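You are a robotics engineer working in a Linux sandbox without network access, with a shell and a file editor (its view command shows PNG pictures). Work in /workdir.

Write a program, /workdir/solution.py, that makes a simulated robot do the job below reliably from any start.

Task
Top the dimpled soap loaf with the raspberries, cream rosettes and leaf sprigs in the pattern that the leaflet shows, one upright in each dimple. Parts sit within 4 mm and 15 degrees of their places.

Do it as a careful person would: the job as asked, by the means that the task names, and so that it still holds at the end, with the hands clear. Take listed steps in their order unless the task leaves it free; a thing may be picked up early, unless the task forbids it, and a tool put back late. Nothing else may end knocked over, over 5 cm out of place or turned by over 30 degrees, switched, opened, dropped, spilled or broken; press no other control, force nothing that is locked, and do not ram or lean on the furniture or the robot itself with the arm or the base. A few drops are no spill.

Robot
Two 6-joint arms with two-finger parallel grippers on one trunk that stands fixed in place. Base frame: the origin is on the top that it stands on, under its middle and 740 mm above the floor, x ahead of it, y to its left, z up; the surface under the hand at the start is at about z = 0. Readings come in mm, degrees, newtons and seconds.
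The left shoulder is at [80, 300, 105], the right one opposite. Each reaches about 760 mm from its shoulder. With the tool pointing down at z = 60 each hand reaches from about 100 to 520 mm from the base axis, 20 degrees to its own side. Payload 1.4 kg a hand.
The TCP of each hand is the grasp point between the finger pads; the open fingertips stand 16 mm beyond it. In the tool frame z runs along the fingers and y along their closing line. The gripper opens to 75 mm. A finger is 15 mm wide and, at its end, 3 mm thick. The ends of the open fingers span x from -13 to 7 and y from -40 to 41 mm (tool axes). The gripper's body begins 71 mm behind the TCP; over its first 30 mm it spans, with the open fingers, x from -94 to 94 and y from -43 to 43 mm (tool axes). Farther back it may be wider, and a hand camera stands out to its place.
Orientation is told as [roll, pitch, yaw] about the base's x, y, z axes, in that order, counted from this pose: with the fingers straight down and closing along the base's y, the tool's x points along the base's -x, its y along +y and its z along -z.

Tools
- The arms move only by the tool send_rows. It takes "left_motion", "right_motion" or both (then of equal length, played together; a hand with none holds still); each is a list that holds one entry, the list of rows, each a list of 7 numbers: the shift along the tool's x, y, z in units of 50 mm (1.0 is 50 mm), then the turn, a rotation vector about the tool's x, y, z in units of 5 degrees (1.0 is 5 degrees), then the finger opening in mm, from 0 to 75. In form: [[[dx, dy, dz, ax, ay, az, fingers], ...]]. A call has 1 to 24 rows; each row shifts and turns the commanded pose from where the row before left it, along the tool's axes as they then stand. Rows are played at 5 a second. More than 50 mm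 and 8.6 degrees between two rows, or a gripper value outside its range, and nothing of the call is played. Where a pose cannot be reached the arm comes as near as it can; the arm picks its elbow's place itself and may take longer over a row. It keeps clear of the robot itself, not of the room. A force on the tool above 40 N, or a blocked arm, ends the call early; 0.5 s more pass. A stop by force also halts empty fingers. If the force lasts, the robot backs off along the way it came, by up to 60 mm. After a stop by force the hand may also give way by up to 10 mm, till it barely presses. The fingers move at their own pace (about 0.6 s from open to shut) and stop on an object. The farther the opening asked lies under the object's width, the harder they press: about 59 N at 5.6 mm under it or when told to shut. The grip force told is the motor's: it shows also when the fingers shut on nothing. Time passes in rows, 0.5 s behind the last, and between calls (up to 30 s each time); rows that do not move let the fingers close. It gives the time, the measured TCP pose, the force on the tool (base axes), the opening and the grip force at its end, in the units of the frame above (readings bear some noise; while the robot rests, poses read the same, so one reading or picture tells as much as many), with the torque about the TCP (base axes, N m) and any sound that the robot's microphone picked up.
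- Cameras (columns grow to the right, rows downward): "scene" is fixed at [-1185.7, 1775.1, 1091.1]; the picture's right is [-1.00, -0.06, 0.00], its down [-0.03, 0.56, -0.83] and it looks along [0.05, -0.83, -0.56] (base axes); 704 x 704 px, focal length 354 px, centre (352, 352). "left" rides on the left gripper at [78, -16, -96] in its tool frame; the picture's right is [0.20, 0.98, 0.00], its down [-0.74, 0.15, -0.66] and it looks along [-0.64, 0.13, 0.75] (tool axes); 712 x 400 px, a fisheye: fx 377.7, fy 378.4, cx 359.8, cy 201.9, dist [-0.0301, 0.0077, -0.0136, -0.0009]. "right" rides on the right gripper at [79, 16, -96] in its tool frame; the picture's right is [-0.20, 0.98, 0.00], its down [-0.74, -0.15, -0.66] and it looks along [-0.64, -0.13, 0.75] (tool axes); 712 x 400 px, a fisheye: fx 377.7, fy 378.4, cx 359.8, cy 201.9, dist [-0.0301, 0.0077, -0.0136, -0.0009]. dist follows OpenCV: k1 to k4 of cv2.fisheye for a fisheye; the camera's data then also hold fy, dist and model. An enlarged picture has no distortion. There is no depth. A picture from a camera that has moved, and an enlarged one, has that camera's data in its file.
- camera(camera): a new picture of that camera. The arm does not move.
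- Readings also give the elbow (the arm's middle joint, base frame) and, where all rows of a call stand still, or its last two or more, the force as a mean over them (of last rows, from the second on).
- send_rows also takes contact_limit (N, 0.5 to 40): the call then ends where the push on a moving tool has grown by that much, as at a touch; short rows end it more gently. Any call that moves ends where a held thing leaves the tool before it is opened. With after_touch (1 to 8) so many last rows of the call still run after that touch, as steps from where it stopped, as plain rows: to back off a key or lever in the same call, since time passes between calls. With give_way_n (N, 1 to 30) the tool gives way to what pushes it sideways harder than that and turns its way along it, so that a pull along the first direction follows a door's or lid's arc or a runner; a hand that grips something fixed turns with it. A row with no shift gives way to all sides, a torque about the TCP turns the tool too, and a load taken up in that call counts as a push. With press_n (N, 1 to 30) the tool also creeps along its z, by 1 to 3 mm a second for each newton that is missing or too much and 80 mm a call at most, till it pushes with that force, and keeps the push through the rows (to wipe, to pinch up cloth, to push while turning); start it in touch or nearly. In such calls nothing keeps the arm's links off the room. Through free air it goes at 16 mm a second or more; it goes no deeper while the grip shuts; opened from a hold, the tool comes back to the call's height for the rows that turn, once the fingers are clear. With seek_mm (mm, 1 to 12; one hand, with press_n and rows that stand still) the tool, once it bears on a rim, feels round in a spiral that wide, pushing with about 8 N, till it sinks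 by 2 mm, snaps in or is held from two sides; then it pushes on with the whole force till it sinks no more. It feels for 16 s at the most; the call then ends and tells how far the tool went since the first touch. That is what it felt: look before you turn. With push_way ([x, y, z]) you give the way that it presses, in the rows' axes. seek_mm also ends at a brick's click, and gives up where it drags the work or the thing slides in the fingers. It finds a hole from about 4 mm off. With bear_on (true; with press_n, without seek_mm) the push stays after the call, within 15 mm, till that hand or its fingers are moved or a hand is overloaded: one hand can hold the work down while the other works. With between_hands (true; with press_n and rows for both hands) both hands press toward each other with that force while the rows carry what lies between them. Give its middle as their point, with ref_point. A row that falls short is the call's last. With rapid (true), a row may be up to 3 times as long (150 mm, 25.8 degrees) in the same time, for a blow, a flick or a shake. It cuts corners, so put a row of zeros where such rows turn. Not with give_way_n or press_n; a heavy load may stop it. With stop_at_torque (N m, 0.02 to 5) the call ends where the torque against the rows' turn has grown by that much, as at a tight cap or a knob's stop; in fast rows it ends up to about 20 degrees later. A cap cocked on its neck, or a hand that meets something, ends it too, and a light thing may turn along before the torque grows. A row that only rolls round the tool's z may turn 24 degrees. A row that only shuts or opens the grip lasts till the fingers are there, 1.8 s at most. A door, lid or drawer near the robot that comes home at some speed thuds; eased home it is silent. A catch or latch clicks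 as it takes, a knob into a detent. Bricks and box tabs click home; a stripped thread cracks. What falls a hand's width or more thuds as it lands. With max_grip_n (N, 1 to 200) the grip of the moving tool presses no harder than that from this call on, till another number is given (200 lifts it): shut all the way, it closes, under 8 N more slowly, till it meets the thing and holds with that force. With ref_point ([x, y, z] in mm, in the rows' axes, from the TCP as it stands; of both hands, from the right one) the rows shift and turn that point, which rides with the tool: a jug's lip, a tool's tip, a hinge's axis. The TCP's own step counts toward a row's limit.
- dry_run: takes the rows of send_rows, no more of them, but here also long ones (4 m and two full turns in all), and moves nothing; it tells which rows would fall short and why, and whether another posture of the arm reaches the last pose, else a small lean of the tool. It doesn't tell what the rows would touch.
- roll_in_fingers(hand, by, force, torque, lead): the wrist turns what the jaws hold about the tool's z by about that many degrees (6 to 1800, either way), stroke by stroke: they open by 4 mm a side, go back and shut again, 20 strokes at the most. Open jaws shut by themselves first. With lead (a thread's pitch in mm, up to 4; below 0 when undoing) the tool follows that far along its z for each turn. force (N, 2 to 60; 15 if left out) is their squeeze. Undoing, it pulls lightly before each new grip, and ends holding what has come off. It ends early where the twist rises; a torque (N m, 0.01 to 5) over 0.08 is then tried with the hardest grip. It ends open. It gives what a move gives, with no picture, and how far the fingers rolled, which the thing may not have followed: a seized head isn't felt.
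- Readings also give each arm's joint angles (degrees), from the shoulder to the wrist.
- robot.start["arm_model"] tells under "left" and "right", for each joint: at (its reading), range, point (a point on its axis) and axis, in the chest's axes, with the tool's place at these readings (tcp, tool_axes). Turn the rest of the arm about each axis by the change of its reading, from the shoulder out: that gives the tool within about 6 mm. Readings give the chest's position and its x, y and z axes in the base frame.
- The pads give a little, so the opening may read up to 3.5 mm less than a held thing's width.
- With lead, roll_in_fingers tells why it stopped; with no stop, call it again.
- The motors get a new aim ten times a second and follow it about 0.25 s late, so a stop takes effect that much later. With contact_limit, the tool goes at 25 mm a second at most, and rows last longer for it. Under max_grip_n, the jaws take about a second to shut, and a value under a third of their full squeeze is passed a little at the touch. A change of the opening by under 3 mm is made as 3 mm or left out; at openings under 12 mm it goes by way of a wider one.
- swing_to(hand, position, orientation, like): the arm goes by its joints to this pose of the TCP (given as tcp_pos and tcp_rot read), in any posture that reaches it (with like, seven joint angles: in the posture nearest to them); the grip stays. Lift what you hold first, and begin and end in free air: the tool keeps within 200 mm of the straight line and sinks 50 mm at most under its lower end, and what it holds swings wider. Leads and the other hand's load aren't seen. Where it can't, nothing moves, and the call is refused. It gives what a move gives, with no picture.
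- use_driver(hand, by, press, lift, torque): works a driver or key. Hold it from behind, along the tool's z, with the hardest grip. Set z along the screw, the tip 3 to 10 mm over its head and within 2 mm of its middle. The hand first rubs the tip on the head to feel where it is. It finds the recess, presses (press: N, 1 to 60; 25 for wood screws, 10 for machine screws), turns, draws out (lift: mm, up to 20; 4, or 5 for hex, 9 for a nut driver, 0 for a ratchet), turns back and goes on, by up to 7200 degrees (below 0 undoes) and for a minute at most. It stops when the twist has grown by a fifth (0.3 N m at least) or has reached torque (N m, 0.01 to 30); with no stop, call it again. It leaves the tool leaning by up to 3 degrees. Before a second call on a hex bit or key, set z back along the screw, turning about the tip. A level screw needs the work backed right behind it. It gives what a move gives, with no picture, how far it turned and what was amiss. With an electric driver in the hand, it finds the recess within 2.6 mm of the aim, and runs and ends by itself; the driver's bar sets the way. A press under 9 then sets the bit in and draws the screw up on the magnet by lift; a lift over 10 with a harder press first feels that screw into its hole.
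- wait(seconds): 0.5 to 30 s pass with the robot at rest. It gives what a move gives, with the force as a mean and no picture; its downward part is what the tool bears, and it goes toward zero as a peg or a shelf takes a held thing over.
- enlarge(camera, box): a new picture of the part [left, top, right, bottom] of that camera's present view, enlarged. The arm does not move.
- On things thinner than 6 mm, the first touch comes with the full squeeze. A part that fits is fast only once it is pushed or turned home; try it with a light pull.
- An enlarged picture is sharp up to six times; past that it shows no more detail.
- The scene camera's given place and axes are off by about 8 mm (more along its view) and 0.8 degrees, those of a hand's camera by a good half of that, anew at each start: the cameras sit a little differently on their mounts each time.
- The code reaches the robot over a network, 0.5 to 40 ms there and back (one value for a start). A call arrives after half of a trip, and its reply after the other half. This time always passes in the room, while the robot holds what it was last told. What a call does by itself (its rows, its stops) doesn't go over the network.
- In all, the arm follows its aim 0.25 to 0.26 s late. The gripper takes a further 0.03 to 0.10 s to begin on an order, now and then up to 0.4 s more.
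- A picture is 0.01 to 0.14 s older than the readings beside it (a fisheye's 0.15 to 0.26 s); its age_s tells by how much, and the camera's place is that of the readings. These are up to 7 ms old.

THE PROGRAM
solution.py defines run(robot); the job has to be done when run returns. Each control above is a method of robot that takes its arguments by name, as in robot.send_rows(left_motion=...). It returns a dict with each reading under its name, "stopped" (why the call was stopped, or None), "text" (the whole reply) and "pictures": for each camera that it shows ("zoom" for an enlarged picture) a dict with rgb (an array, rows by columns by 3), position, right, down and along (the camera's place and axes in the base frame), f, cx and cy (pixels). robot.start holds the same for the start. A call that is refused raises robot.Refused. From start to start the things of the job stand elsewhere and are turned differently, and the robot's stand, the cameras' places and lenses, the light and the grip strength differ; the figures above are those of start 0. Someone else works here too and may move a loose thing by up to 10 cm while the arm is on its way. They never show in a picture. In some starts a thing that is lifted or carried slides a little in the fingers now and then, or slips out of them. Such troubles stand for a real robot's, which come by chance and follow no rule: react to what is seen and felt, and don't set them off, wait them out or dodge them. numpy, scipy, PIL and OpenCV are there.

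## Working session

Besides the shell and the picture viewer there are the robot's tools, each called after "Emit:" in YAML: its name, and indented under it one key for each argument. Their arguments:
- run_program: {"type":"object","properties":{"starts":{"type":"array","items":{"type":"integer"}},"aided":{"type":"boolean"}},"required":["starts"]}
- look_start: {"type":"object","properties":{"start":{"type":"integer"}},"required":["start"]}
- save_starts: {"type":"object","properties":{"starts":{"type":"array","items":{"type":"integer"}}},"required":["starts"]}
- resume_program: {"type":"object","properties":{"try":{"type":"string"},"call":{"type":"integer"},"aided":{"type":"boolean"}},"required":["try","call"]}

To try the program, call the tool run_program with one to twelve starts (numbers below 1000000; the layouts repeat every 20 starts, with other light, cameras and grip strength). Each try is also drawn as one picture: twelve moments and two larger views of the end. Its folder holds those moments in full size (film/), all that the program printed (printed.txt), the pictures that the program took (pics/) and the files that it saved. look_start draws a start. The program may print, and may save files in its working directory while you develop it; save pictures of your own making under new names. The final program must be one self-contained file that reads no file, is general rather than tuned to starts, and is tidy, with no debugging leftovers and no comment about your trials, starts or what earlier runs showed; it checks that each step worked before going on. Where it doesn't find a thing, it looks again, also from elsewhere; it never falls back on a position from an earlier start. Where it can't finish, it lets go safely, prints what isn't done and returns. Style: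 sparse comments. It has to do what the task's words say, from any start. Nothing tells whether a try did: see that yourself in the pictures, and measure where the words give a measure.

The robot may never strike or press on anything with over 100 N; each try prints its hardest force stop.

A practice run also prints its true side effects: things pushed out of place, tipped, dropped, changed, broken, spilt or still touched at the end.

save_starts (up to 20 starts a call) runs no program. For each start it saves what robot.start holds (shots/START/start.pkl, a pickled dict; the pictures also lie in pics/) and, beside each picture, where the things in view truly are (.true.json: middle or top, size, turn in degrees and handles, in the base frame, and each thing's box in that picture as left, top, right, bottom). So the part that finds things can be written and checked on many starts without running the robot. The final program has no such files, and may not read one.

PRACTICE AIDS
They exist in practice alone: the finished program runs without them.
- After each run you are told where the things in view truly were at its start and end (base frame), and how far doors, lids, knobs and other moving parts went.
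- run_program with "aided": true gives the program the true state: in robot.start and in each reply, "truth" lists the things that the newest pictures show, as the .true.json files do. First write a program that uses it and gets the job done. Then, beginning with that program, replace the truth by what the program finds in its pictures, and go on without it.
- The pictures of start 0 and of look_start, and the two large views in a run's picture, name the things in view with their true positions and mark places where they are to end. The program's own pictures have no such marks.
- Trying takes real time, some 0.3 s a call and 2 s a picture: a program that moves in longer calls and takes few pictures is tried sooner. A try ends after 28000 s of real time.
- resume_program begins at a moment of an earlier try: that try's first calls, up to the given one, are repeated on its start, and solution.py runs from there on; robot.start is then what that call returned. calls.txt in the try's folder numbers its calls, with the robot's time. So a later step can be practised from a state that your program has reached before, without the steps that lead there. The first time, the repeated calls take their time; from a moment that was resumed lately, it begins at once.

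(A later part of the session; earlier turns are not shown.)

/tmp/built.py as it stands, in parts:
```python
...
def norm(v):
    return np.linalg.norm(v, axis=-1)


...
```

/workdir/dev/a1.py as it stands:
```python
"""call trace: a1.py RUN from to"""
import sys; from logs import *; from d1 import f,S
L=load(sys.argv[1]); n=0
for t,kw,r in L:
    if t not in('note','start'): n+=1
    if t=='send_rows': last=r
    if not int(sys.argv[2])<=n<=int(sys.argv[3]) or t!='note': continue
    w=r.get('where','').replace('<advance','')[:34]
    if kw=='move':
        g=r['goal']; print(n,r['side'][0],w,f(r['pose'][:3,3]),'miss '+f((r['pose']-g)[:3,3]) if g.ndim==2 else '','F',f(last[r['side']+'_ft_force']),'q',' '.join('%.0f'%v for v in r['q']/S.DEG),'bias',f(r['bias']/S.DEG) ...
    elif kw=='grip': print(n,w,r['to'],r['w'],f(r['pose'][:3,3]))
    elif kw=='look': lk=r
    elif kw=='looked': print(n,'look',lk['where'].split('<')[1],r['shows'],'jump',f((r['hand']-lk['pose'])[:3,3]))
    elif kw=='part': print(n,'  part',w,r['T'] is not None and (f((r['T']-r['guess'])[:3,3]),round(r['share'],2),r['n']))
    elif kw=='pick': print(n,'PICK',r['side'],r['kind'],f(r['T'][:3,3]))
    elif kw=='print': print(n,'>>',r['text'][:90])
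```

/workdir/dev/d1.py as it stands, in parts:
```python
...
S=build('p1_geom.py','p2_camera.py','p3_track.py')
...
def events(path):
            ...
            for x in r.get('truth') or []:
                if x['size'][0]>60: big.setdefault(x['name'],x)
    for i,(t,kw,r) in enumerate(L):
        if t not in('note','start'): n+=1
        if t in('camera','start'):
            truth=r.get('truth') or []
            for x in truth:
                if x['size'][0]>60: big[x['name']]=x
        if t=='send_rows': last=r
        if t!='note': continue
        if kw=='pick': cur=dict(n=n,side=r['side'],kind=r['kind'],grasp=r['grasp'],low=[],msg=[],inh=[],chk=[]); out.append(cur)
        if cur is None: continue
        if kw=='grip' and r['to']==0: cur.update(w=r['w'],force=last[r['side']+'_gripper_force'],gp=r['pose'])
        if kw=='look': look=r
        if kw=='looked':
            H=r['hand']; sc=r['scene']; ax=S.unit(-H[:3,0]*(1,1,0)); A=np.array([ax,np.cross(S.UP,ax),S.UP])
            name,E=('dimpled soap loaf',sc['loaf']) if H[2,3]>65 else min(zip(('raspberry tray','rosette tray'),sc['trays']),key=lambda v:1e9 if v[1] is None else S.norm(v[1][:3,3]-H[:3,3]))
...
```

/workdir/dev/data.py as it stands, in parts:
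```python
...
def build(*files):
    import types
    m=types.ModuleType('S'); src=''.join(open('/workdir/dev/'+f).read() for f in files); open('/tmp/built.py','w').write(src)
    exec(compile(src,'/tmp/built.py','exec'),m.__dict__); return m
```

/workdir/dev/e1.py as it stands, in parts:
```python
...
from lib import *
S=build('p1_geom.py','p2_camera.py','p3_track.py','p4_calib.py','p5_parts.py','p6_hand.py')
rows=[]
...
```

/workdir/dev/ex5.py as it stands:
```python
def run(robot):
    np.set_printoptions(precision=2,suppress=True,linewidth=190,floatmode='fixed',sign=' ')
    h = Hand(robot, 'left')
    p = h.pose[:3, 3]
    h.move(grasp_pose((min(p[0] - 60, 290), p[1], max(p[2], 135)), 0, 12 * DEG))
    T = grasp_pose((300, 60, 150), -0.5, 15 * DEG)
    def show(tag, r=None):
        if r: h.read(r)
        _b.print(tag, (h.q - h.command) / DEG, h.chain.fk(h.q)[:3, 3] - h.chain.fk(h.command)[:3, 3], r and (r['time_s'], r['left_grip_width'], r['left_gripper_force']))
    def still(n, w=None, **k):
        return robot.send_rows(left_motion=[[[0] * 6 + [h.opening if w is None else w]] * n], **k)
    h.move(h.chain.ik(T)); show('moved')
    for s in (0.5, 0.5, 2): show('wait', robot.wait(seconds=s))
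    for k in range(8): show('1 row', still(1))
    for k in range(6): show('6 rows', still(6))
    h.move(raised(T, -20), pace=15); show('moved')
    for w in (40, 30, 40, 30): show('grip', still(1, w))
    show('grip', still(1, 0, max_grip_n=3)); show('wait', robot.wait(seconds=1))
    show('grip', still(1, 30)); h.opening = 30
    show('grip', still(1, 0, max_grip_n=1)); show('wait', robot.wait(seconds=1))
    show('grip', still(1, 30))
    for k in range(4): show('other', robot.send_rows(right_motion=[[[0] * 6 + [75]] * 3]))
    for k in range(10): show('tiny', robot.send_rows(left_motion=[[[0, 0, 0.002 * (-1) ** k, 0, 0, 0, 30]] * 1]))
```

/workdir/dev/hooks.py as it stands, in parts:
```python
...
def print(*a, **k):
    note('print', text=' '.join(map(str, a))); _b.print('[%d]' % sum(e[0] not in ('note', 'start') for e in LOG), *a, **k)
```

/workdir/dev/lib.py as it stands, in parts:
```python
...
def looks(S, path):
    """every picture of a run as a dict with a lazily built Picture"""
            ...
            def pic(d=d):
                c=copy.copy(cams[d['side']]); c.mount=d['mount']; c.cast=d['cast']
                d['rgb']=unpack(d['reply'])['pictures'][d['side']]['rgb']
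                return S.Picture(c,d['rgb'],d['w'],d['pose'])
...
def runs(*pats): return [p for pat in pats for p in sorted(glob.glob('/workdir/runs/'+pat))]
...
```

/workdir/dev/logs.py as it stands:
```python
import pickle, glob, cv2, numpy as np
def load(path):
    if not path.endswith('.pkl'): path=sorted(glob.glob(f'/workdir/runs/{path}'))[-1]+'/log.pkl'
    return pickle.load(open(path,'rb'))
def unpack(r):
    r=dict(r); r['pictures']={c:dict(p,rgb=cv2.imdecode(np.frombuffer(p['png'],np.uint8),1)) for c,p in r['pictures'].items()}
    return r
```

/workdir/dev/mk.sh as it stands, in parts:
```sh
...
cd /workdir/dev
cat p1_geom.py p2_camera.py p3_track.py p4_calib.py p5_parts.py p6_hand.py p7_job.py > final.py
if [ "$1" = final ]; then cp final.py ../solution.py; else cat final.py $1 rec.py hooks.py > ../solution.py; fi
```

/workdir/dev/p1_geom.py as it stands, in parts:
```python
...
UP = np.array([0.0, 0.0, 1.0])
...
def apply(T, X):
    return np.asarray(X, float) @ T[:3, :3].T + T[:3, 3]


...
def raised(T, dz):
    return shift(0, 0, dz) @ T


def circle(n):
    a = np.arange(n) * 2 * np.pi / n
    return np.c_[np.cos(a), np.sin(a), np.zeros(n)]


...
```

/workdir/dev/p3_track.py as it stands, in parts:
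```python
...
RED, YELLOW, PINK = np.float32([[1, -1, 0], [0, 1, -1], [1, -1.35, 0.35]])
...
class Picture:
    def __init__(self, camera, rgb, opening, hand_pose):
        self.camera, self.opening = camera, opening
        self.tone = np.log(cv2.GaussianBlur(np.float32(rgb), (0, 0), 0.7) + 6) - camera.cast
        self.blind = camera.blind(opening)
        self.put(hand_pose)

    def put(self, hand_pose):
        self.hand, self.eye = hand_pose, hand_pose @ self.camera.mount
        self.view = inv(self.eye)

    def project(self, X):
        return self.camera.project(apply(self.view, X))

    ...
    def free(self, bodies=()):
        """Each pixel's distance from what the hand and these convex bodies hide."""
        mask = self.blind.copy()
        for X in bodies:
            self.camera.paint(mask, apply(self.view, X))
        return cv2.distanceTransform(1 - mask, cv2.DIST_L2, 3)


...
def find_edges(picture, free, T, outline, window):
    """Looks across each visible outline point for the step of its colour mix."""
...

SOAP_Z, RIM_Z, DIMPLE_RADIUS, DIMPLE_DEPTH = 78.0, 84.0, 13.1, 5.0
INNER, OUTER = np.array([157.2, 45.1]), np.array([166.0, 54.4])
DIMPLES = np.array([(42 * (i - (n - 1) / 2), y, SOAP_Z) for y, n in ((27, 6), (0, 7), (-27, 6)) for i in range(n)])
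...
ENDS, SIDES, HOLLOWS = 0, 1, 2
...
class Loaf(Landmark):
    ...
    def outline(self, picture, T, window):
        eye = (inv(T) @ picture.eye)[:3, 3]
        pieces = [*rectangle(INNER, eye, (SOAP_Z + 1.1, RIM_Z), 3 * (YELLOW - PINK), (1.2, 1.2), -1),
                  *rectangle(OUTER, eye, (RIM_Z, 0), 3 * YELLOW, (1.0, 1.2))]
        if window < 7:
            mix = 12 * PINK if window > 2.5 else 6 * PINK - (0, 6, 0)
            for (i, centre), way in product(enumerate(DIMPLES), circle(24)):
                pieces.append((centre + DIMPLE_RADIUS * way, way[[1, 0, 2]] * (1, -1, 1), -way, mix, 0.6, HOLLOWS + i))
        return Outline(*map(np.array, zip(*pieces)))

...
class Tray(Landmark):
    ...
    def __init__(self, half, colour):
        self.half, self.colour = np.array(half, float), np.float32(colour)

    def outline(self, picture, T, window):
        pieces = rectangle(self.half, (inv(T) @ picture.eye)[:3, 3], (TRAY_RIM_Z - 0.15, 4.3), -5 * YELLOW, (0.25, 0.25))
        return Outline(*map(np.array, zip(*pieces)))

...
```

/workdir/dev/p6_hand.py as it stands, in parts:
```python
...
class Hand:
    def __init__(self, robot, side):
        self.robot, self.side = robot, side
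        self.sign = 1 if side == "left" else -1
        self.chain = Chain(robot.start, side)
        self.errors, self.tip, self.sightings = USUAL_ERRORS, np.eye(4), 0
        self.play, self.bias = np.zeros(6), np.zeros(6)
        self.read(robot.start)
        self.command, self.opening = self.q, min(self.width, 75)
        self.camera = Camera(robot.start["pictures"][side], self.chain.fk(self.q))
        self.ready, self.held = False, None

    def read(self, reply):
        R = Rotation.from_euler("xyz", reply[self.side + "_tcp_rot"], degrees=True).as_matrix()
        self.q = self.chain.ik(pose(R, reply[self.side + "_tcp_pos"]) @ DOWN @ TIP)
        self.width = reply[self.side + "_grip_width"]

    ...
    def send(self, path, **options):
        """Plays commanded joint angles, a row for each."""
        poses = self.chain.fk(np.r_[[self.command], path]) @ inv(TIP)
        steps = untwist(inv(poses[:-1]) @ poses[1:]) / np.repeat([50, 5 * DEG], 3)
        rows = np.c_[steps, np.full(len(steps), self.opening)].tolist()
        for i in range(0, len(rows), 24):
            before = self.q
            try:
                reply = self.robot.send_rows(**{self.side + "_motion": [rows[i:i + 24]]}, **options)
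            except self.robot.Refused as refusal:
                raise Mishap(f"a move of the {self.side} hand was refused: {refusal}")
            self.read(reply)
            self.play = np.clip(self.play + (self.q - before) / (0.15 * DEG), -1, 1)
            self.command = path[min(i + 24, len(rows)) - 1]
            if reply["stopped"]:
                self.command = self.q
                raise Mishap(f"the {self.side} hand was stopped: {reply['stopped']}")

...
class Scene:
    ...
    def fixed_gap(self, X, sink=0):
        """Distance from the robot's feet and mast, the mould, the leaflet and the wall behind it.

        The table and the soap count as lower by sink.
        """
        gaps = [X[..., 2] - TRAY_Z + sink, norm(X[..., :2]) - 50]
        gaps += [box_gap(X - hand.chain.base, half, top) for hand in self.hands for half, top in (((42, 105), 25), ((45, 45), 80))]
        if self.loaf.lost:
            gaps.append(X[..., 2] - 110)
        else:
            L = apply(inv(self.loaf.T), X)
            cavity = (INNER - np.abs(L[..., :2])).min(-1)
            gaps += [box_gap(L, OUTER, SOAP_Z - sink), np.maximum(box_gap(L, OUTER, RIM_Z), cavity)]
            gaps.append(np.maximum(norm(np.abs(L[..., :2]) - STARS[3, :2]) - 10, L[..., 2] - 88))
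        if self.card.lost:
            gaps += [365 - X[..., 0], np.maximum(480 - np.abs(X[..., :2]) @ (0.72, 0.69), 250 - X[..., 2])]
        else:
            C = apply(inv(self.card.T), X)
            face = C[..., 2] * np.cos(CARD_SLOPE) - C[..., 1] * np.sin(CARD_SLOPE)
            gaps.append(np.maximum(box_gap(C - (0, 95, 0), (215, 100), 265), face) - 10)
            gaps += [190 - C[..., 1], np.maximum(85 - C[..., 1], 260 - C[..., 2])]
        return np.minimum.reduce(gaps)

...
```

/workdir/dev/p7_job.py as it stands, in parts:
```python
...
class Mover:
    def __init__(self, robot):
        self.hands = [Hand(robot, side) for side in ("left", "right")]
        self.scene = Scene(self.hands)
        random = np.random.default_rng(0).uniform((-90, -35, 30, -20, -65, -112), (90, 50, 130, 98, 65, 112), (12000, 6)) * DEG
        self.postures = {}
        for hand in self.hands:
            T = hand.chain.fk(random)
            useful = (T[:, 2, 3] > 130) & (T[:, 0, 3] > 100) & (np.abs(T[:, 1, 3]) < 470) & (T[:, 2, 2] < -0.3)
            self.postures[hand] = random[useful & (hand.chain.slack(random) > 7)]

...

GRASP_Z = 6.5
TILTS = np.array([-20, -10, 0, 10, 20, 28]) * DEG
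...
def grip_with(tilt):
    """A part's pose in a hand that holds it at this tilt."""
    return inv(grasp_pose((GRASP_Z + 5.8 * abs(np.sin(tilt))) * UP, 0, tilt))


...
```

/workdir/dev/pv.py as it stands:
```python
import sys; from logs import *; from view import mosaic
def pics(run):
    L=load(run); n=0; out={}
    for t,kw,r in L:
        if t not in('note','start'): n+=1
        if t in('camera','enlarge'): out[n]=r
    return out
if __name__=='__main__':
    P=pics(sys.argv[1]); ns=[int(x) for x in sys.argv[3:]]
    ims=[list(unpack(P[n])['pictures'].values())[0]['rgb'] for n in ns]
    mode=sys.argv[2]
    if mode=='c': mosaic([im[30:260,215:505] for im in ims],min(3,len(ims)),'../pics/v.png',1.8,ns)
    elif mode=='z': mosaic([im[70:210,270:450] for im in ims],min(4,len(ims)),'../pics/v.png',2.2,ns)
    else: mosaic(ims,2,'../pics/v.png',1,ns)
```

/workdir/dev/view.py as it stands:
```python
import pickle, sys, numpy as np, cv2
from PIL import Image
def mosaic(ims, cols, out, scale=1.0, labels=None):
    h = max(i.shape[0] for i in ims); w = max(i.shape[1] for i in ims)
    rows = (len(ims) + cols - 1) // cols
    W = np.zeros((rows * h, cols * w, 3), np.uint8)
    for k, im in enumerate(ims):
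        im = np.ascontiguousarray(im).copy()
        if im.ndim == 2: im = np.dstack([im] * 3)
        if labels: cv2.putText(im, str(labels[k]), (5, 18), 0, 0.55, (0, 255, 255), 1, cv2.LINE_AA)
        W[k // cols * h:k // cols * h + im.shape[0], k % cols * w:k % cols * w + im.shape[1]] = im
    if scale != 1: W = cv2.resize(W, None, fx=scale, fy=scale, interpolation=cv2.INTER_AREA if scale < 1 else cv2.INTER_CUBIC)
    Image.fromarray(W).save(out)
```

```bash
cd /workdir/dev; ls ../runs/012_start2/film | head -20; python - <<'E'
import cv2,glob
from view import mosaic
ims=[]
for s in (2,5,7,9):
    f=sorted(glob.glob(f'/workdir/runs/012_start{s}/film/*'))
    ims.append(cv2.imread(f[len(f)//2])[...,::-1]); print(ims[-1].shape)
mosaic(ims,2,'../pics/v.png',1,[2,5,7,9])
E
```

```text
00_0s.png
01_43s.png
02_66s.png
03_108s.png
04_170s.png
05_216s.png
06_303s.png
07_376s.png
08_518s.png
09_712s.png
10_790s.png
11_898s.png
(400, 640, 3)
(400, 640, 3)
(400, 640, 3)
(400, 640, 3)
```

View /workdir/pics/v.png

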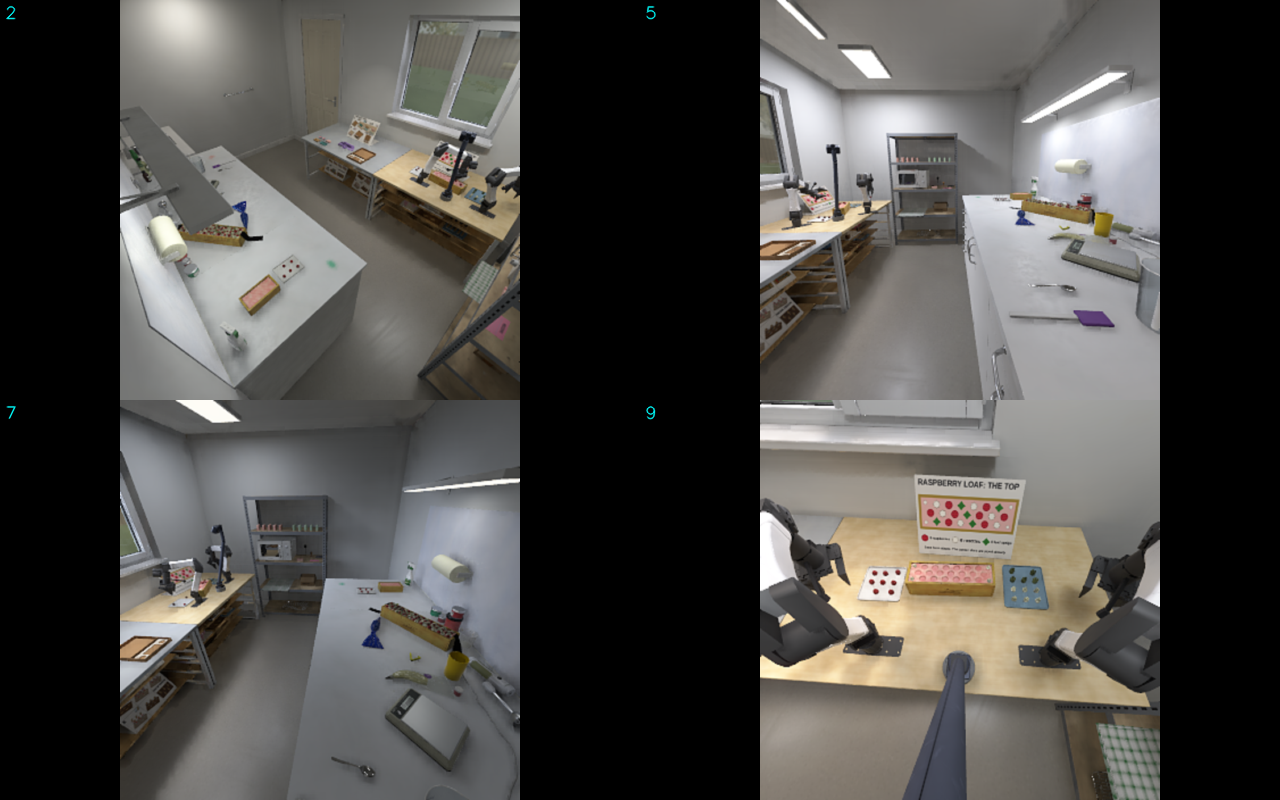

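```bash
cd /workdir/dev; cat lay.py; python - <<'E'
import cv2,glob,json,pickle,numpy as np
from view import mosaic
ims=[];names=[]
for s in range(20):
    st=pickle.load(open(f'/workdir/shots/{s}/start.pkl','rb')); p=st['pictures']['scene']
    print(s,np.round(p['position']),p['rgb'].shape[:2],end='; ')
    if np.linalg.norm(p['position'][:2])<700: ims.append(p['rgb']); names.append(s)
print(names)
mosaic([cv2.resize(i,(600,600*i.shape[0]//i.shape[1])) for i in ims[:6]],3,'../pics/v.png',1,names[:6])
E
```

```text
import json,glob,numpy as np
def layout(n):
    things={}
    for f in glob.glob(f'/workdir/shots/{n}/**/*.true.json',recursive=True):
        d=json.load(open(f)); d=d if isinstance(d,list) else d.get('things',d)
        for x in d: things[(x['name'],tuple(x['centre']))]=x
    return list(things.values())
if __name__=='__main__':
  for n in range(20):
    print(n,[(x['name'][:9],[int(v) for v in x['centre'][:2]],int(x['yaw']),[int(v) for v in x['size'][:2]]) for x in layout(n) if x['size'][0]>60 and ('tray' in x['name'] or 'leaflet' in x['name'] or 'loaf' in x['name'])])
0 [-1186.  1775.  1091.] (704, 704); 1 [-916. 2550. 1422.] (704, 704); 2 [-1927.  -421.  1413.] (704, 704); 3 [-87.  12. 622.] (704, 704); 4 [-1302.  1711.  1280.] (704, 704); 5 [-2048.   464.   556.] (704, 704); 6 [-1151.  1859.  1062.] (704, 704); 7 [-1307.  1942.   913.] (704, 704); 8 [-516. 1984. 1394.] (704, 704); 9 [-88.   4. 620.] (704, 704); 10 [-1314.  1945.  1491.] (704, 704); 11 [-1457.  1979.  1367.] (704, 704); 12 [-991. 1912.  704.] (704, 704); 13 [-1238.  2032.  1417.] (704, 704); 14 [-1652.  2009.  1251.] (704, 704); 15 [-1264.  1421.  1458.] (704, 704); 16 [-1367.  1935.  1463.] (704, 704); 17 [-1298.  1588.  1362.] (704, 704); 18 [-1523.  2665.  1078.] (704, 704); 19 [-1300.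  2221.  1051.] (704, 704); [3, 9]
```

View /workdir/pics/v.png

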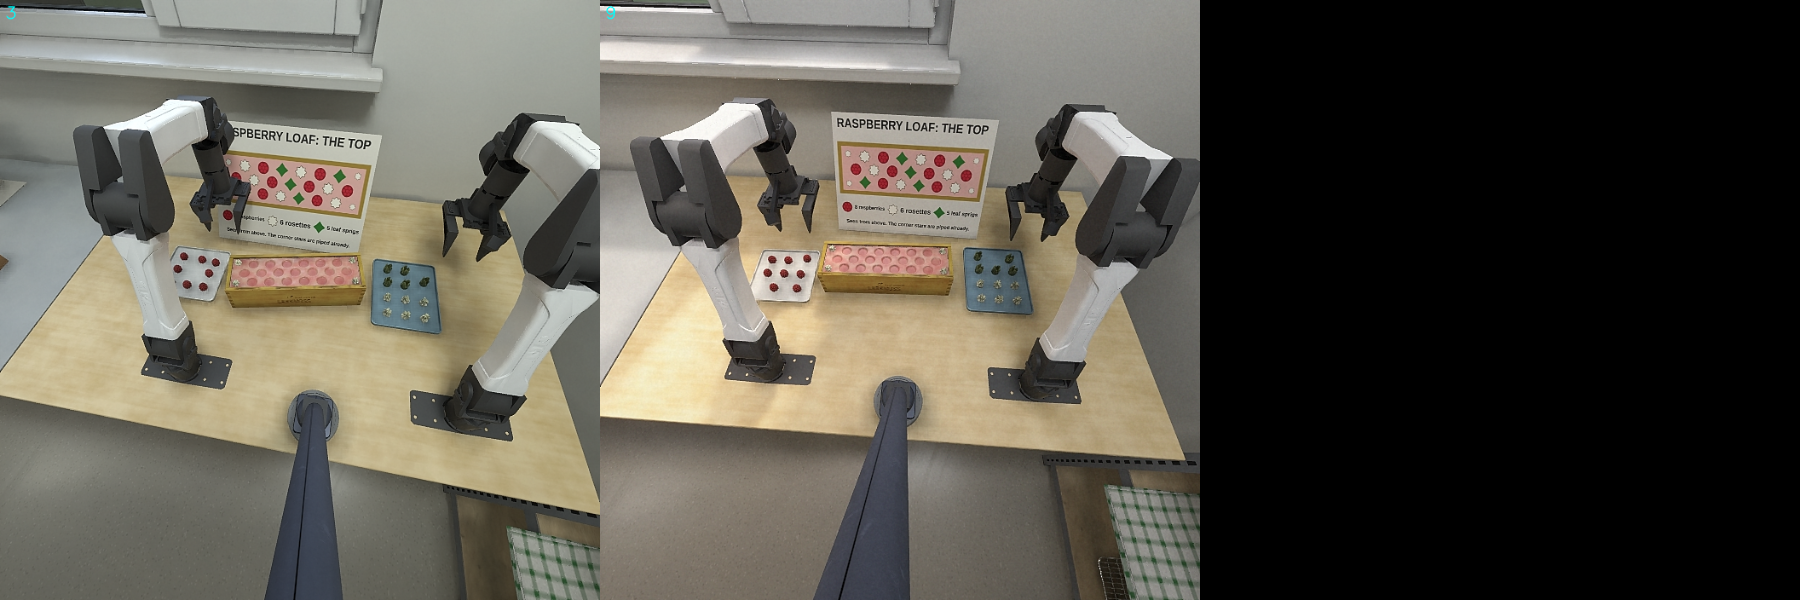

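```bash
cd /workdir/dev; python lay.py | cut -c1-200; python - <<'E'
import cv2,pickle,numpy as np
st=pickle.load(open(f'/workdir/shots/9/start.pkl','rb')); p=st['pictures']['scene']
im=cv2.resize(p['rgb'][40:300,240:600],None,fx=4,fy=4,interpolation=cv2.INTER_CUBIC)
cv2.imwrite('../pics/v.png',im[...,::-1]); print({k:v for k,v in p.items() if k!='rgb'})
E
```

```text
0 [('dimpled s', [247, -66], 110, [332, 108])]
1 [('dimpled s', [226, -19], -139, [332, 108])]
2 [('dimpled s', [199, 92], 84, [332, 108])]
3 [('dimpled s', [312, 91], -79, [332, 108])]
4 [('dimpled s', [269, 40], -110, [332, 108])]
5 [('dimpled s', [312, -119], 154, [332, 108])]
6 [('dimpled s', [198, -15], -103, [332, 108])]
7 [('dimpled s', [184, 39], -71, [332, 108])]
8 [('dimpled s', [225, -100], -103, [332, 108])]
9 [('dimpled s', [331, 53], -88, [332, 108])]
10 [('dimpled s', [237, -13], -101, [332, 108])]
11 [('dimpled s', [230, -17], -49, [332, 108])]
12 [('dimpled s', [274, -98], -93, [332, 108])]
13 [('dimpled s', [227, 2], 146, [332, 108])]
14 [('dimpled s', [228, 61], -84, [332, 108])]
15 [('dimpled s', [312, -60], -76, [332, 108])]
16 [('dimpled s', [256, -9], -72, [332, 108])]
17 [('dimpled s', [258, -6], -80, [332, 108])]
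18 [('dimpled s', [209, 46], -67, [332, 108]), ('rosette t', [242, -245], -90, [170, 210])]
19 [('dimpled s', [277, 1], 107, [332, 108])]
{'position': array([-87.5,   3.9, 620.2]), 'right': array([ 0.0538, -0.9986,  0.    ]), 'down': array([-0.8596, -0.0463, -0.5088]), 'along': array([ 0.5081,  0.0274, -0.8609]), 'f': 321.4, 'cx': 352.0, 'cy': 352.0, 'age_s': 0.02}
```

View /workdir/pics/v.png

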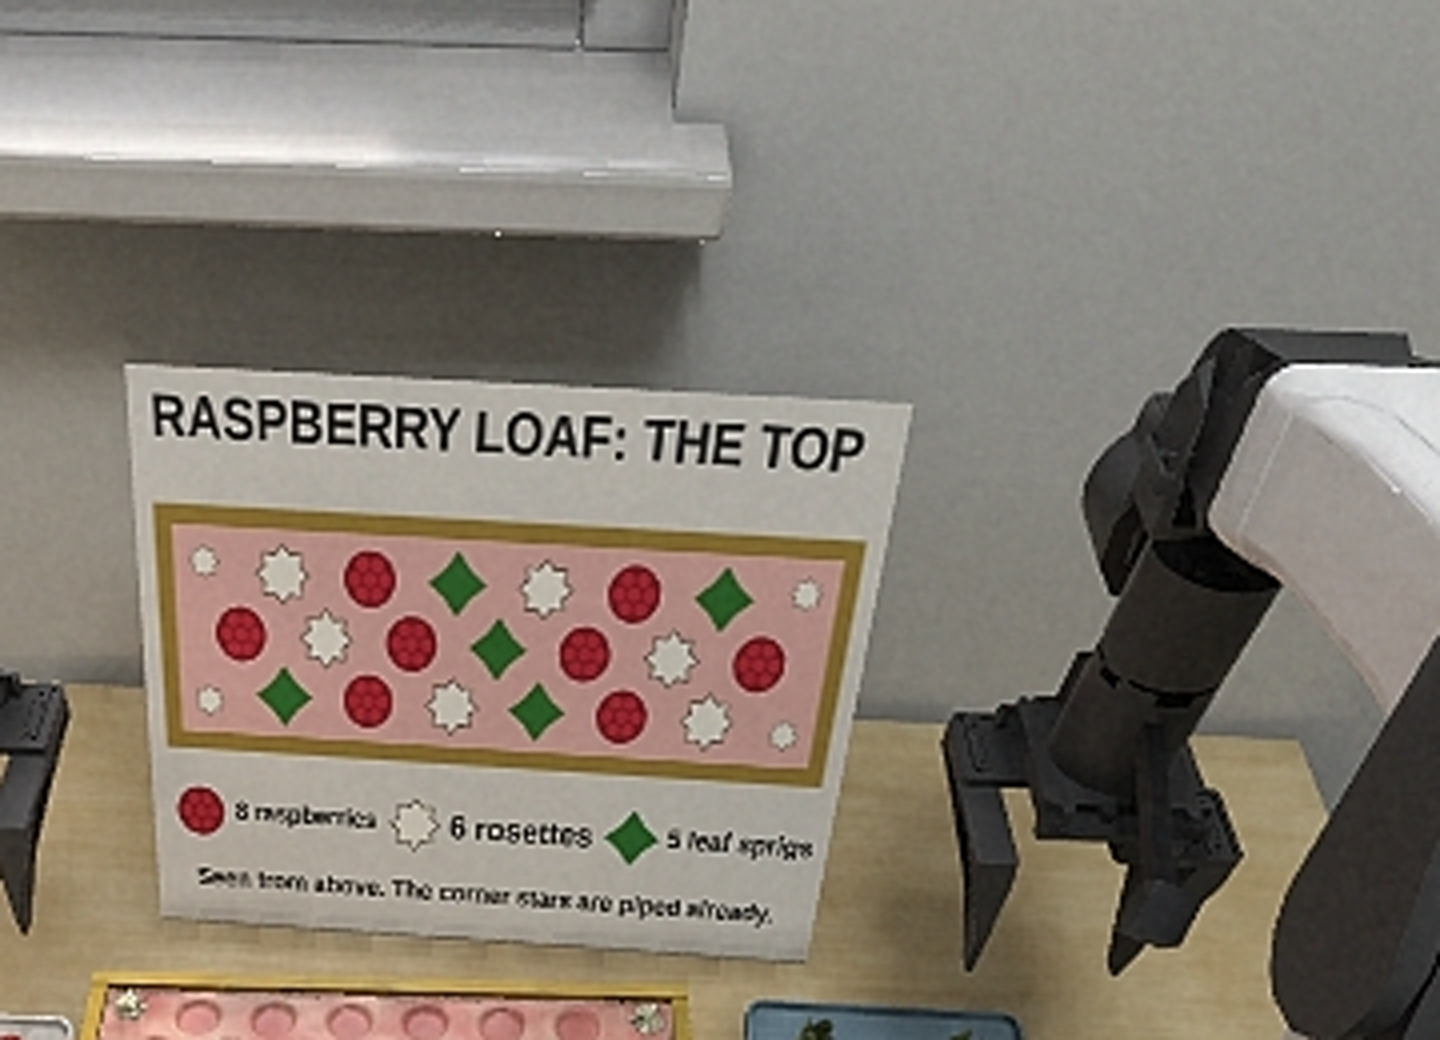

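```bash
cd /workdir/dev; python - <<'E'
import pickle,numpy as np
np.set_printoptions(precision=0,suppress=True)
p=pickle.load(open('/workdir/shots/9/start.pkl','rb'))['pictures']['scene']
def ray(u,v): u=240+u/4; v=40+v/4; return p['along']+p['right']*(u-352)/p['f']+p['down']*(v-352)/p['f']
def hit(u,v,z): r=ray(u,v); return p['position']+r*(z-p['position'][2])/r[2]
a,b=hit(70,683,0),hit(1298,741,0); print('table back',a,b); c,d=hit(163,917,0),hit(805,963,0); print('card front',c,d)
n=np.cross(b-a,(0,0,1)); n/=np.linalg.norm(n); n*=np.sign(n[0])
for off in (0,15,30):
    r=ray(724,125); X=p['position']+r*((a-p['position'])@n+off)/(r@n); F=hit(732,178,X[2]); r=ray(720,238); B=p['position']+r*((F-p['position'])@n)/(r@n)
    print(off,'sill back',X,'front',F,'bottom',B,'front from card',(F-(c+d)/2)@n,'wall from card',(X-(c+d)/2)@n)
print('card top',hit(125,364,265),hit(912,406,265))
E
python - <<'E'
from logs import *
import numpy as np
for path in sorted(glob.glob('/workdir/runs/012_start*')):
    L=load(path+'/log.pkl'); sc=[r['scene'] for t,k,r in L if t=='note' and k=='looked'][-1]
    f=lambda T: None if T is None else (int(T[0,3]),int(T[1,3]),int(np.degrees(np.arctan2(T[1,0],T[0,0]))))
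    print(path[-7:],'card',f(sc['card']),'loaf',f(sc['loaf']),'trays',[f(t) for t in sc['trays']])
E
```

```text
table back [759. 336.   0.] [ 742. -573.    0.]
card front [522. 225.   0.] [ 504. -195.    0.]
0 sill back [751. -93. 345.] front [689. -93. 345.] bottom [689. -92. 321.] front from card 177.6142449250057 wall from card 239.85231035627996
15 sill back [766. -95. 340.] front [703. -95. 340.] bottom [703. -94. 315.] front from card 191.50304224553568 wall from card 254.85231035628001
30 sill back [781. -96. 336.] front [716. -97. 336.] bottom [716. -95. 310.] front from card 205.39183956606558 wall from card 269.85231035628004
card top [667. 219. 265.] [ 647. -200.  265.]
_start2 card (354, 206, -99) loaf (188, 91, 83) trays [(215, 385, -1), (227, -196, 89)]
_start5 card (541, -29, -47) loaf (324, -119, 153) trays [(146, 115, 43), (563, -285, 131)]
_start7 card (395, -22, -98) loaf (180, 41, 108) trays [(223, 331, 3), (235, -242, 89)]
_start9 card (511, 1, -90) loaf (340, 50, 91) trays [(327, 334, 0), (348, -248, 89)]
```

```bash
cd /workdir/dev; python a1.py 012_start7 603 613 | cut -c1-170; python a1.py 012_start7 644 650 | cut -c1-170; python a1.py 012_start7 790 840 | grep -v "survey\|park" | cut -c1-170
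```

```text
603 l lower<place (172.3 149.2 85.5) miss ( 0.2 -0.1  5.1) F (-2.3  0.7  5.7) q -61 -36 123 69 -16 -37 bias (-0.5  0.4 -0.1  0.2 -0.4 -0.5)
604 place 25.3 25.2 (172.5 148.6 83.5)
605 l place (172.8 147.6 115.7) miss ( 0.2 -1.1  0.2) F ( 0.1 -0.3 -0.7) q -61 -34 115 75 -16 -37 bias (-0.5  0.4 -0.2  0.2 -0.3 -0.5)
606 look place ['loaf'] jump (-0.2  1.4 -0.7)
607 recover 29 29.3 (172.7 148.9 115.0)
608 l travel<park<employ<survey<find_par (208.7 400.3 146.7)  F (-0.6 -1.1 -1.2) q 36 -24 100 88 4 8 bias (-0.4  0.3 -0.2  0.2 -0.2 -0.4)
609 r survey<find_parts (377.6 -160.6 178.0)  F ( 1.6 -0.8  0.9) q 7 -28 124 27 -19 79 bias (-0.2  1.0 -1.3 -0.1 -0.5  0.1)
610 look survey ['tray1'] jump ( 0.8 -0.6  0.2)
612 >> the right arm fell short
644 r reach<pick (212.4 -289.7 35.1) miss (-0.5 -0.7 -0.4) F ( 1.1 -1.2  1.9) q 2 -25 126 70 5 23 bias (-0.7  1.2 -1.4 -0.2 -0.7 -0.4)
645 r reach<pick (212.9 -289.2 11.2) miss ( 0.1 -0.2 -0.3) F ( 1.0  0.9  1.6) q 2 -24 131 63 5 23 bias (-0.8  1.2 -1.4 -0.2 -0.7 -0.5)
646 pick 0 19.1 (213.0 -288.7 11.1)
647 look measure_grip ['tray1'] jump ( 0.2  0.0 -0.0)
647   part locate<measure_grip<pick ('( 0.0 -0.0  0.0)', np.float64(0.97), 34)
648 r pick (213.8 -288.7 39.0) miss ( 0.6 -0.0 -0.1) F (-0.7  0.3 -1.7) q 2 -26 125 70 5 23 bias (-0.9  1.2 -1.4 -0.2 -0.7 -0.5)
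649 >> the right arm fell short
650 r travel<carry<place (192.1 -73.1 124.4)  F (-0.3  2.9  1.6) q 59 -2 88 83 4 14 bias (-1.0  1.1 -1.4 -0.1 -0.6 -0.7)
805 PICK right 1 (266.9 -147.9 -0.0)
807 r travel<pick (269.4 -145.1 118.6)  F (-1.4 -3.5 -1.8) q 36 -12 99 72 -4 -15 bias (-1.2  0.3 -1.2  0.3 -0.6 -1.0)
808 look pick ['tray1', 'loaf'] jump (-0.0 -1.1  2.2)
808   part locate<pick ('( 1.0 -1.0  0.0)', np.float64(0.03), 38)
809 r reach<pick (267.5 -147.2 43.5) miss ( 0.7  0.7 -0.9) F (-0.4 -0.6  0.9) q 36 -10 116 54 -4 -15 bias (-1.3  0.4 -1.3  0.2 -0.6 -0.9)
810 look pick ['tray1'] jump (-0.4  1.6 -2.5)
810   part locate<pick ('( 0.6  3.1  0.0)', np.float64(0.17), 72)
810 >> a cream rosette is not where it was
832 PICK left 1 (315.2 403.1  0.0)
834 l travel<pick (315.7 403.6 119.5)  F (-0.5  1.5 -1.8) q 22 10 77 92 1 -2 bias (-0.1 -0.5  0.0  0.3 -0.1 -0.2)
835 look pick [] jump ( 0.0  0.0  0.0)
835   part locate<pick ('(-0.2 -0.2 -0.0)', np.float64(0.12), 74)
836 l reach<pick (314.2 402.6 41.4) miss (-1.0 -0.4 -1.1) F (-1.4 -0.5 -0.7) q 22 12 93 74 0 -2 bias (-0.1 -0.4  0.1  0.3 -0.1 -0.1)
837 look pick [] jump ( 0.0  0.0  0.0)
837   part locate<pick ('( 1.2  0.7  0.0)', np.float64(0.14), 73)
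837 >> a cream rosette is not where it was
```

```bash
cd /workdir/dev; python - <<'E'
from d1 import *
for run in ('012_start7','012_start2'):
  L=load(run); n=0; k=0
  for t,kw,r in L:
    if t not in('note','start'): n+=1
    if t=='send_rows' and 'right_motion' in kw:
        last=r
        if 'short' in r['text'] or 'near' in r['text'] or 'reach' in r['text']: print(n,r['text'][:200].replace('\n',' '))
    if t=='note' and kw=='move' and r['side']=='right' and ('survey' in r['where'] or 'travel' in r['where'] or 'draw' in r['where']) and n<(660 if run[-1]=='7' else 420):
        k+=1
        if k%2 or 590<n: print(n,r['where'][:14],' '.join('%4.0f'%v for v in r['q']/S.DEG),'q-cmd',f((r['q']-r['cmd'])/S.DEG))
E
```

```text
2 draw_back  -34  -24   99   89   -2   -9 q-cmd ( 0.2  0.1 -0.1 -0.1  0.2  0.0)
19 survey<find_lo   18  -28  102   65  -39   89 q-cmd ( 0.2  0.2 -0.0 -0.1  0.6 -0.0)
23 travel<park<em  -34  -23  100   89   -3  -12 q-cmd ( 0.3  0.1 -0.4  0.4 -0.3  0.2)
49 survey<calibra   63    1  100   22   -6  106 q-cmd (-0.2 -0.3 -0.1  0.4  0.4 -0.4)
54 survey<calibra   59   29   65   65  -44   42 q-cmd ( 0.2 -0.2 -0.1  0.1  0.6 -0.0)
60 survey<calibra   53    7  104   28  -45   67 q-cmd ( 0.0 -0.2 -0.3  0.5  0.3 -0.4)
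64 survey<find_pa  -50  -30  112   93  -49   77 q-cmd ( 0.4  0.3 -0.3 -0.7  0.1 -0.0)
72 survey<find_pa   -3  -11   91   84  -26   39 q-cmd (-0.3  0.1 -0.3  0.4  0.3 -0.5)
147 survey<find_pa   10    2   75   92    6  103 q-cmd (-0.2  0.4 -0.8 -0.2 -0.4 -0.3)
153 survey<find_pa   38  -33  127   75   50  -88 q-cmd (-1.3  0.1 -0.7 -0.9 -0.3 -1.5)
158 travel<park<em  -33  -23  100   88   -2  -13 q-cmd ( 0.4  0.9 -1.0 -0.1  0.1  0.0)
194 survey<find_pa   81   48   39   63   46 -112 q-cmd (-0.7 -0.5 -0.0  0.1 -0.1 -0.4)
199 travel<park<em  -34  -22   99   88   -2  -12 q-cmd ( 0.4  0.9 -1.1 -0.0  0.2  0.2)
206 survey<find_pa    7  -17  111   87   44  -52 q-cmd (-0.8  0.5 -1.3 -0.3 -0.4 -0.5)
212 survey<find_pa   37  -24  110   68  -55   29 q-cmd (-1.1  0.9 -1.7  1.7  0.2 -1.4)
227 survey<find_pa   38   13   64   90   -9   22 q-cmd (-0.5  0.3 -1.9  1.1  0.4 -0.4)
231 survey<find_pa  -15  -28   99   88    4   76 q-cmd ( 0.1  1.2 -1.4 -0.5 -0.5  0.2)
243 survey<find_pa    5   -8   96   73   50 -103 q-cmd (-0.3  0.3 -1.4  0.6 -0.8  0.0)
283 survey<find_pa  -43   19   82   78  -59   21 q-cmd ( 0.7 -0.1 -1.1  0.1 -0.1  0.7)
289 survey<find_pa  -36  -32  112   76    4  -69 q-cmd ( 0.9  0.9 -1.0 -0.0 -0.2  1.0)
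293 travel<park<em  -34  -22  100   87   -2  -13 q-cmd ( 0.4  1.3 -1.5 -0.1 -0.8  0.2)
333 travel<park<em  -33  -22  100   88   -2  -13 q-cmd ( 0.9  0.9 -0.6 -0.4  0.0  0.4)
340 survey<find_pa  -23  -29  126   24   24   88 q-cmd ( 0.1  1.1 -1.2 -0.2 -0.4  0.1)
344 travel<park<em  -33  -22  100   88   -2  -13 q-cmd ( 0.2  0.9 -0.8 -0.5 -0.4  0.3)
350 travel<park<em  -34  -22   99   88   -3  -13 q-cmd ( 0.1  1.3 -1.5  0.1 -0.6  0.1)
392 survey<find_pa  -22  -16  115   24  -59   88 q-cmd ( 0.3  0.9 -1.4 -0.5 -0.2  0.7)
396 travel<park<em  -34  -23  100   88   -2  -14 q-cmd ( 0.2  0.9 -0.7 -0.5 -0.7  0.5)
430 survey<find_pa   79   32   35   56   58   99 q-cmd (-0.5 -1.2  0.9 -0.9 -0.6 -1.0)
435 survey<find_pa   69   32   42   64   -9 -102 q-cmd (-0.5  0.3 -0.8  0.6 -0.4 -0.5)
439 travel<park<em  -34  -21  100   87   -3  -13 q-cmd ( 0.5  1.0 -1.1  0.1 -0.3  0.3)
476 travel<park<em  -34  -22   99   88   -2  -13 q-cmd ( 0.1  1.0 -1.1 -0.5 -0.8 -0.3)
487 travel<park<em  -34  -22  100   88   -2  -13 q-cmd ( 0.0  1.1 -1.5  0.2 -1.1 -0.6)
494 survey<find_pa   56  -21  102   34   46   99 q-cmd (-0.6 -0.1 -0.4 -0.8 -1.0 -1.1)
515 survey<find_pa  -35  -11   91   78  -22 -101 q-cmd ( 0.2  0.6 -1.2  0.0 -0.1  0.6)
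520 travel<park<em  -33  -22   99   88   -2  -13 q-cmd ( 0.4  0.8 -1.2 -0.3 -0.0 -0.0)
531 travel<park<em  -33  -22  100   88   -2  -13 q-cmd ( 0.1  1.3 -1.6  0.3 -0.5  0.6)
556 travel<park<em  -33  -22  100   88   -2  -12 q-cmd ( 0.4  1.6 -1.6 -0.1 -0.4  0.3)
562 travel<park<em  -33  -22  100   88   -2  -13 q-cmd ( 0.1  1.4 -1.7  0.3 -0.7  0.7)
570 travel<park<em  -34  -23  100   88   -2  -13 q-cmd ( 0.3  1.5 -1.1  0.3 -0.3  0.3)
609 survey<find_pa    7  -28  124   27  -19   79 q-cmd (-1.1  1.6 -1.6 -0.2 -0.5 -0.2)
614 travel<park<em  -34  -23  100   89   -2  -13 q-cmd ( 0.0  1.3 -1.6  0.2 -0.5  0.2)
626 survey<find_pa  -16   -4   89   92   28   21 q-cmd (-0.9  0.9 -1.6  0.0 -1.1 -0.6)
628 travel<park<em  -33  -22  100   88   -2  -13 q-cmd ( 0.2  1.5 -1.3 -0.0 -0.2  0.7)
632 survey<find_pa   32  -30   84   92   14  -79 q-cmd (-2.5  0.4 -0.9 -0.6 -1.4 -1.6)
634 travel<park<em  -34  -22   99   89   -2  -13 q-cmd ( 0.1  1.4 -1.7  0.2 -0.3  0.2)
638 survey<find_pa  -12  -30   96   85   39   99 q-cmd (-1.0  1.1 -1.0 -0.8 -1.2 -0.9)
640 travel<pick<ad    2  -25  107   89    5   22 q-cmd (-1.1  1.2 -1.5 -0.7 -0.3 -0.5)
650 travel<carry<p   59   -2   88   83    4   14 q-cmd (-1.4  0.4 -1.6  0.6 -0.3 -1.4)
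2 draw_back  -34  -23  100   89   -2   -9 q-cmd ( 0.1  0.4 -0.2 -0.3  0.2 -0.1)
19 survey<find_lo   18  -28  101   66  -39   88 q-cmd (-0.2  0.3 -0.3  0.8  0.4 -0.6)
23 travel<park<em  -35  -23   99   87   -4   -8 q-cmd ( 0.3 -0.1 -0.1  0.1 -0.1  0.3)
44 survey<calibra   57   19   87   23  -30   99 q-cmd ( 0.3 -0.5  0.2 -0.1  0.2 -0.2)
49 survey<calibra   57    4   84   60    1   33 q-cmd ( 0.2  0.2  0.2 -0.1  0.6 -0.4)
53 survey<calibra   54   25   67   70  -65   31 q-cmd ( 0.1 -0.4  0.3 -0.3  0.5  0.4)
58 survey<find_le   79   19   57   89   39   80 q-cmd (-0.2 -0.5  0.5 -0.2 -0.2 -0.3)
63 survey<find_pa  -50  -31  112   92  -49   82 q-cmd ( 0.0  0.1 -0.1  0.0  0.4 -0.3)
72 survey<find_pa   83  -16  113   73   50  -83 q-cmd (-0.0 -0.3  0.2  0.0 -0.0  0.5)
353 travel<pick<ad   35  -22  105   83    3   20 q-cmd (-0.4 -0.5  0.3 -0.0 -0.3 -0.2)
379 travel<pick<ad   45  -13   98   82   -1    0 q-cmd (-0.1 -0.0  0.1  0.2  0.1 -0.1)
399 travel<pick<ad   16  -17  102   91   -1   16 q-cmd (-0.4 -0.1  0.3  0.1  0.0 -0.4)
```

```bash
cd /workdir/dev; python - <<'E'
import re
s=open('p3_track.py').read()
s=s.replace('''SOAP_Z, RIM_Z, DIMPLE_RADIUS, DIMPLE_DEPTH = 78.0, 84.0, 13.1, 5.0''','''SOAP_Z, RIM_Z, DIMPLE_DEPTH = 77.0, 81.7, 4.0
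DIMPLE_EDGE = circle(24) * 13.1 - 1.4 * UP''')
s=s.replace("(SOAP_Z + 1.1, RIM_Z)","(SOAP_Z, RIM_Z)")
s=s.replace('''            for (i, centre), way in product(enumerate(DIMPLES), circle(24)):
                pieces.append((centre + DIMPLE_RADIUS * way, way[[1, 0, 2]] * (1, -1, 1), -way, mix, 0.6, HOLLOWS + i))''','''            for (i, centre), (edge, way) in product(enumerate(DIMPLES), zip(DIMPLE_EDGE, circle(24))):
                pieces.append((centre + edge, way[[1, 0, 2]] * (1, -1, 1), -way, mix, 0.6, HOLLOWS + i))''')
open('p3_track.py','w').write(s)
E
cat > e2.py <<'E'
"""residuals of the loaf's edge classes after a fresh fit"""
from lib import *
from functools import partial
S=build('p1_geom.py','p2_camera.py','p3_track.py','p4_calib.py','p5_parts.py','p6_hand.py')
loaf=S.Loaf(); rows=[]; dz=[]
for path in runs('012_start*'):
  for d in looks(S,path):
    lk=[r for k,r in d['after'] if k=='looked']
    if not lk or 'loaf' not in lk[0]['shows'] or lk[0]['scene']['topped'] and d['n']>130 or d['held'] is not None: continue
    lk=lk[0]; pic=d['pic'](); pic.put(lk['hand']); free=pic.free(); T0=S.raised(lk['scene']['loaf'],2.3)
    fit=loaf.fit(pic,free,T0,True)
    if fit is None: continue
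    o=loaf.outline(pic,fit.T,2); seen,uv,normal,w,reach=S.find_edges(pic,free,fit.T,o,2)
    P=o.points[seen]; r=((uv-pic.project(S.apply(fit.T,P)))*normal).sum(1); dist=S.norm(S.apply(fit.T,P)-pic.eye[:3,3])
    cls=np.where(o.group[seen]>=2,4,np.where(P[:,2]<1,3,np.where(np.abs(P[:,2]-S.SOAP_Z)<.1,0,np.where((np.abs(P[:,:2])<=S.INNER+.1).all(1),1,2))))
    rows+=list(np.c_[cls,dist,r,w][w>0.25]); dz.append((fit.T-T0)[2,3])
rows=np.array(rows); print('dz',np.percentile(dz,[10,50,90]),len(dz))
for c,n in enumerate(['inner far','inner near','outer far','table','dimple']):
    print(n,['%d: %.2f (%d)'%(lo,np.median(r[:,2]),len(r)) for lo,hi in((0,170),(170,240),(240,330),(330,600)) for r in [rows[(rows[:,0]==c)&(rows[:,1]>lo)&(rows[:,1]<hi)]] if len(r)])
E
python e2.py
```

```text
dz [-0.2  0.1  0.4] 75
inner far ['0: -0.14 (58)', '170: -0.39 (1169)', '240: -0.31 (1841)', '330: -0.43 (1940)']
inner near ['0: -0.34 (133)', '170: -0.48 (604)', '240: -0.38 (870)', '330: -0.38 (1047)']
outer far ['0: -1.28 (51)', '170: -0.58 (1195)', '240: -0.45 (1844)', '330: -0.42 (1953)']
table ['170: -0.19 (67)', '240: -0.20 (403)', '330: -0.19 (1544)']
dimple ['0: 0.19 (440)', '170: -0.02 (5777)', '240: -0.13 (8238)', '330: -0.16 (8375)']
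```

```bash
cd /workdir/dev; python - <<'E'
def sub(f,*pairs):
    s=open(f).read()
    for a,b in zip(pairs[::2],pairs[1::2]):
        assert s.count(a)==1,(f,a,s.count(a)); s=s.replace(a,b)
    open(f,'w').write(s)
sub('p3_track.py',"3 * (YELLOW - PINK), (1.2, 1.2), -1)","3 * (YELLOW - PINK), (0.85, 0.85), -1)","3 * YELLOW, (1.0, 1.2))","3 * YELLOW, (0.55, 1.0))","mix, 0.6, HOLLOWS","mix, 0.55, HOLLOWS")
sub('p6_hand.py',
'''    def __init__(self, robot, side):
        self.robot, self.side = robot, side
''','''    def __init__(self, robot, side, pair):
        self.robot, self.side, self.pair = robot, side, pair
''',
'''            self.read(reply)
            self.play''','''            for hand in self.pair:
                hand.read(reply)
            self.play''',
'''                self.command = self.q
                raise''','''                for hand in self.pair:
                    hand.command = hand.q
                raise''',
"gaps += [190 - C[..., 1], np.maximum(85 - C[..., 1], 260 - C[..., 2])]","gaps += [200 - C[..., 1], np.maximum(130 - C[..., 1], 285 - C[..., 2])]")
sub('p7_job.py',
'''        self.hands = [Hand(robot, side) for side in ("left", "right")]
''','''        self.hands = []
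        self.hands += [Hand(robot, side, self.hands) for side in ("left", "right")]
''',
"GRASP_Z = 6.5","GRASP_Z = 4.3","(GRASP_Z + 5.8 * abs","(GRASP_Z + 2.5 * abs")
E
cat > sub.py <<'E'
def sub(f,*pairs):
    s=open(f).read()
    for a,b in zip(pairs[::2],pairs[1::2]):
        assert s.count(a)==1,(f,a,s.count(a)); s=s.replace(a,b)
    open(f,'w').write(s)
E
python a1.py 012_start5 135 139 | cut -c1-150;  python a1.py 012_start2 299 307 | cut -c1-150; python pv.py 012_start2 c 300 302 306 310 && cp ../pics/v.png /tmp/v1.png
```

```text
135 r reach<pick (181.5 165.7 39.5) miss ( 0.7  0.9  3.0) F ( 0.0  0.2  0.8) q 76 37 57 67 1 -0 bias ( 0.0  0.1 -0.2  0.2  0.2  0.1)
136 r reach<pick (180.7 164.6 12.8) miss (-0.1 -0.3  0.3) F (-0.8 -0.9  0.8) q 76 38 62 62 1 -0 bias ( 0.0 -0.0 -0.1  0.1  0.1  0.1)
137 pick 0 17.4 (181.0 166.2 13.6)
138 look measure_grip ['tray0'] jump ( 0.0  0.2 -0.5)
138   part locate<measure_grip<pick ('( 0.0  0.2  0.0)', np.float64(0.55), 44)
139 r pick (181.2 167.0 40.9) miss ( 0.2  0.6 -0.1) F ( 2.3  5.5  0.5) q 77 37 56 68 1 -0 bias ( 0.1  0.1 -0.2  0.3  0.2  0.1)
299 look pick ['tray1'] jump ( 0.0 -1.4 -2.5)
299   part locate<pick ('(-0.3  0.5 -0.0)', np.float64(0.97), 32)
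300 l reach<pick (159.1 -241.0 48.1) miss ( 1.4  0.6 -1.1) F ( 0.5 -3.5  0.2) q -79 50 35 67 -3 -10 bias ( 0.2  0.4 -0.2  0.0 -0.1 -0.1)
301 look pick [] jump ( 0.0  0.0  0.0)
301   part locate<pick ('( 0.1 -0.2  0.0)', np.float64(0.89), 72)
302 l reach<pick (159.9 -248.3 40.4) miss ( 0.5 -1.0  3.2) F (-0.5  1.9  0.1) q -79 51 34 65 -3 -10 bias ( 0.3  0.3 -0.4  0.1 -0.1 -0.1)
303 l reach<pick (159.7 -247.2 37.3) miss ( 0.3  0.2  0.1) F (-0.5 -1.2  0.7) q -79 51 35 65 -3 -10 bias ( 0.3  0.3 -0.4  0.2 -0.1 -0.1)
304 l reach<pick (159.5 -246.6 13.6) miss ( 0.1  0.7  0.3) F ( 0.7 -1.9 -0.2) q -79 51 40 59 -3 -10 bias ( 0.3  0.3 -0.4  0.2 -0.1 -0.1)
305 pick 0 19.8 (159.3 -247.3 14.1)
306 look measure_grip [] jump ( 0.0  0.0  0.0)
306   part locate<measure_grip<pick ('( 0.2 -0.4  0.0)', np.float64(0.82), 51)
307 l pick (159.4 -247.6 42.5) miss ( 0.1 -0.3  0.4) F ( 0.4  1.7 -0.7) q -79 51 34 65 -3 -10 bias ( 0.3  0.2 -0.3  0.1 -0.1 -0.1)Traceback (most recent call last):
  File "/workdir/dev/pv.py", line 10, in <module>
    ims=[list(unpack(P[n])['pictures'].values())[0]['rgb'] for n in ns]
                     ~^^^
KeyError: 300
```

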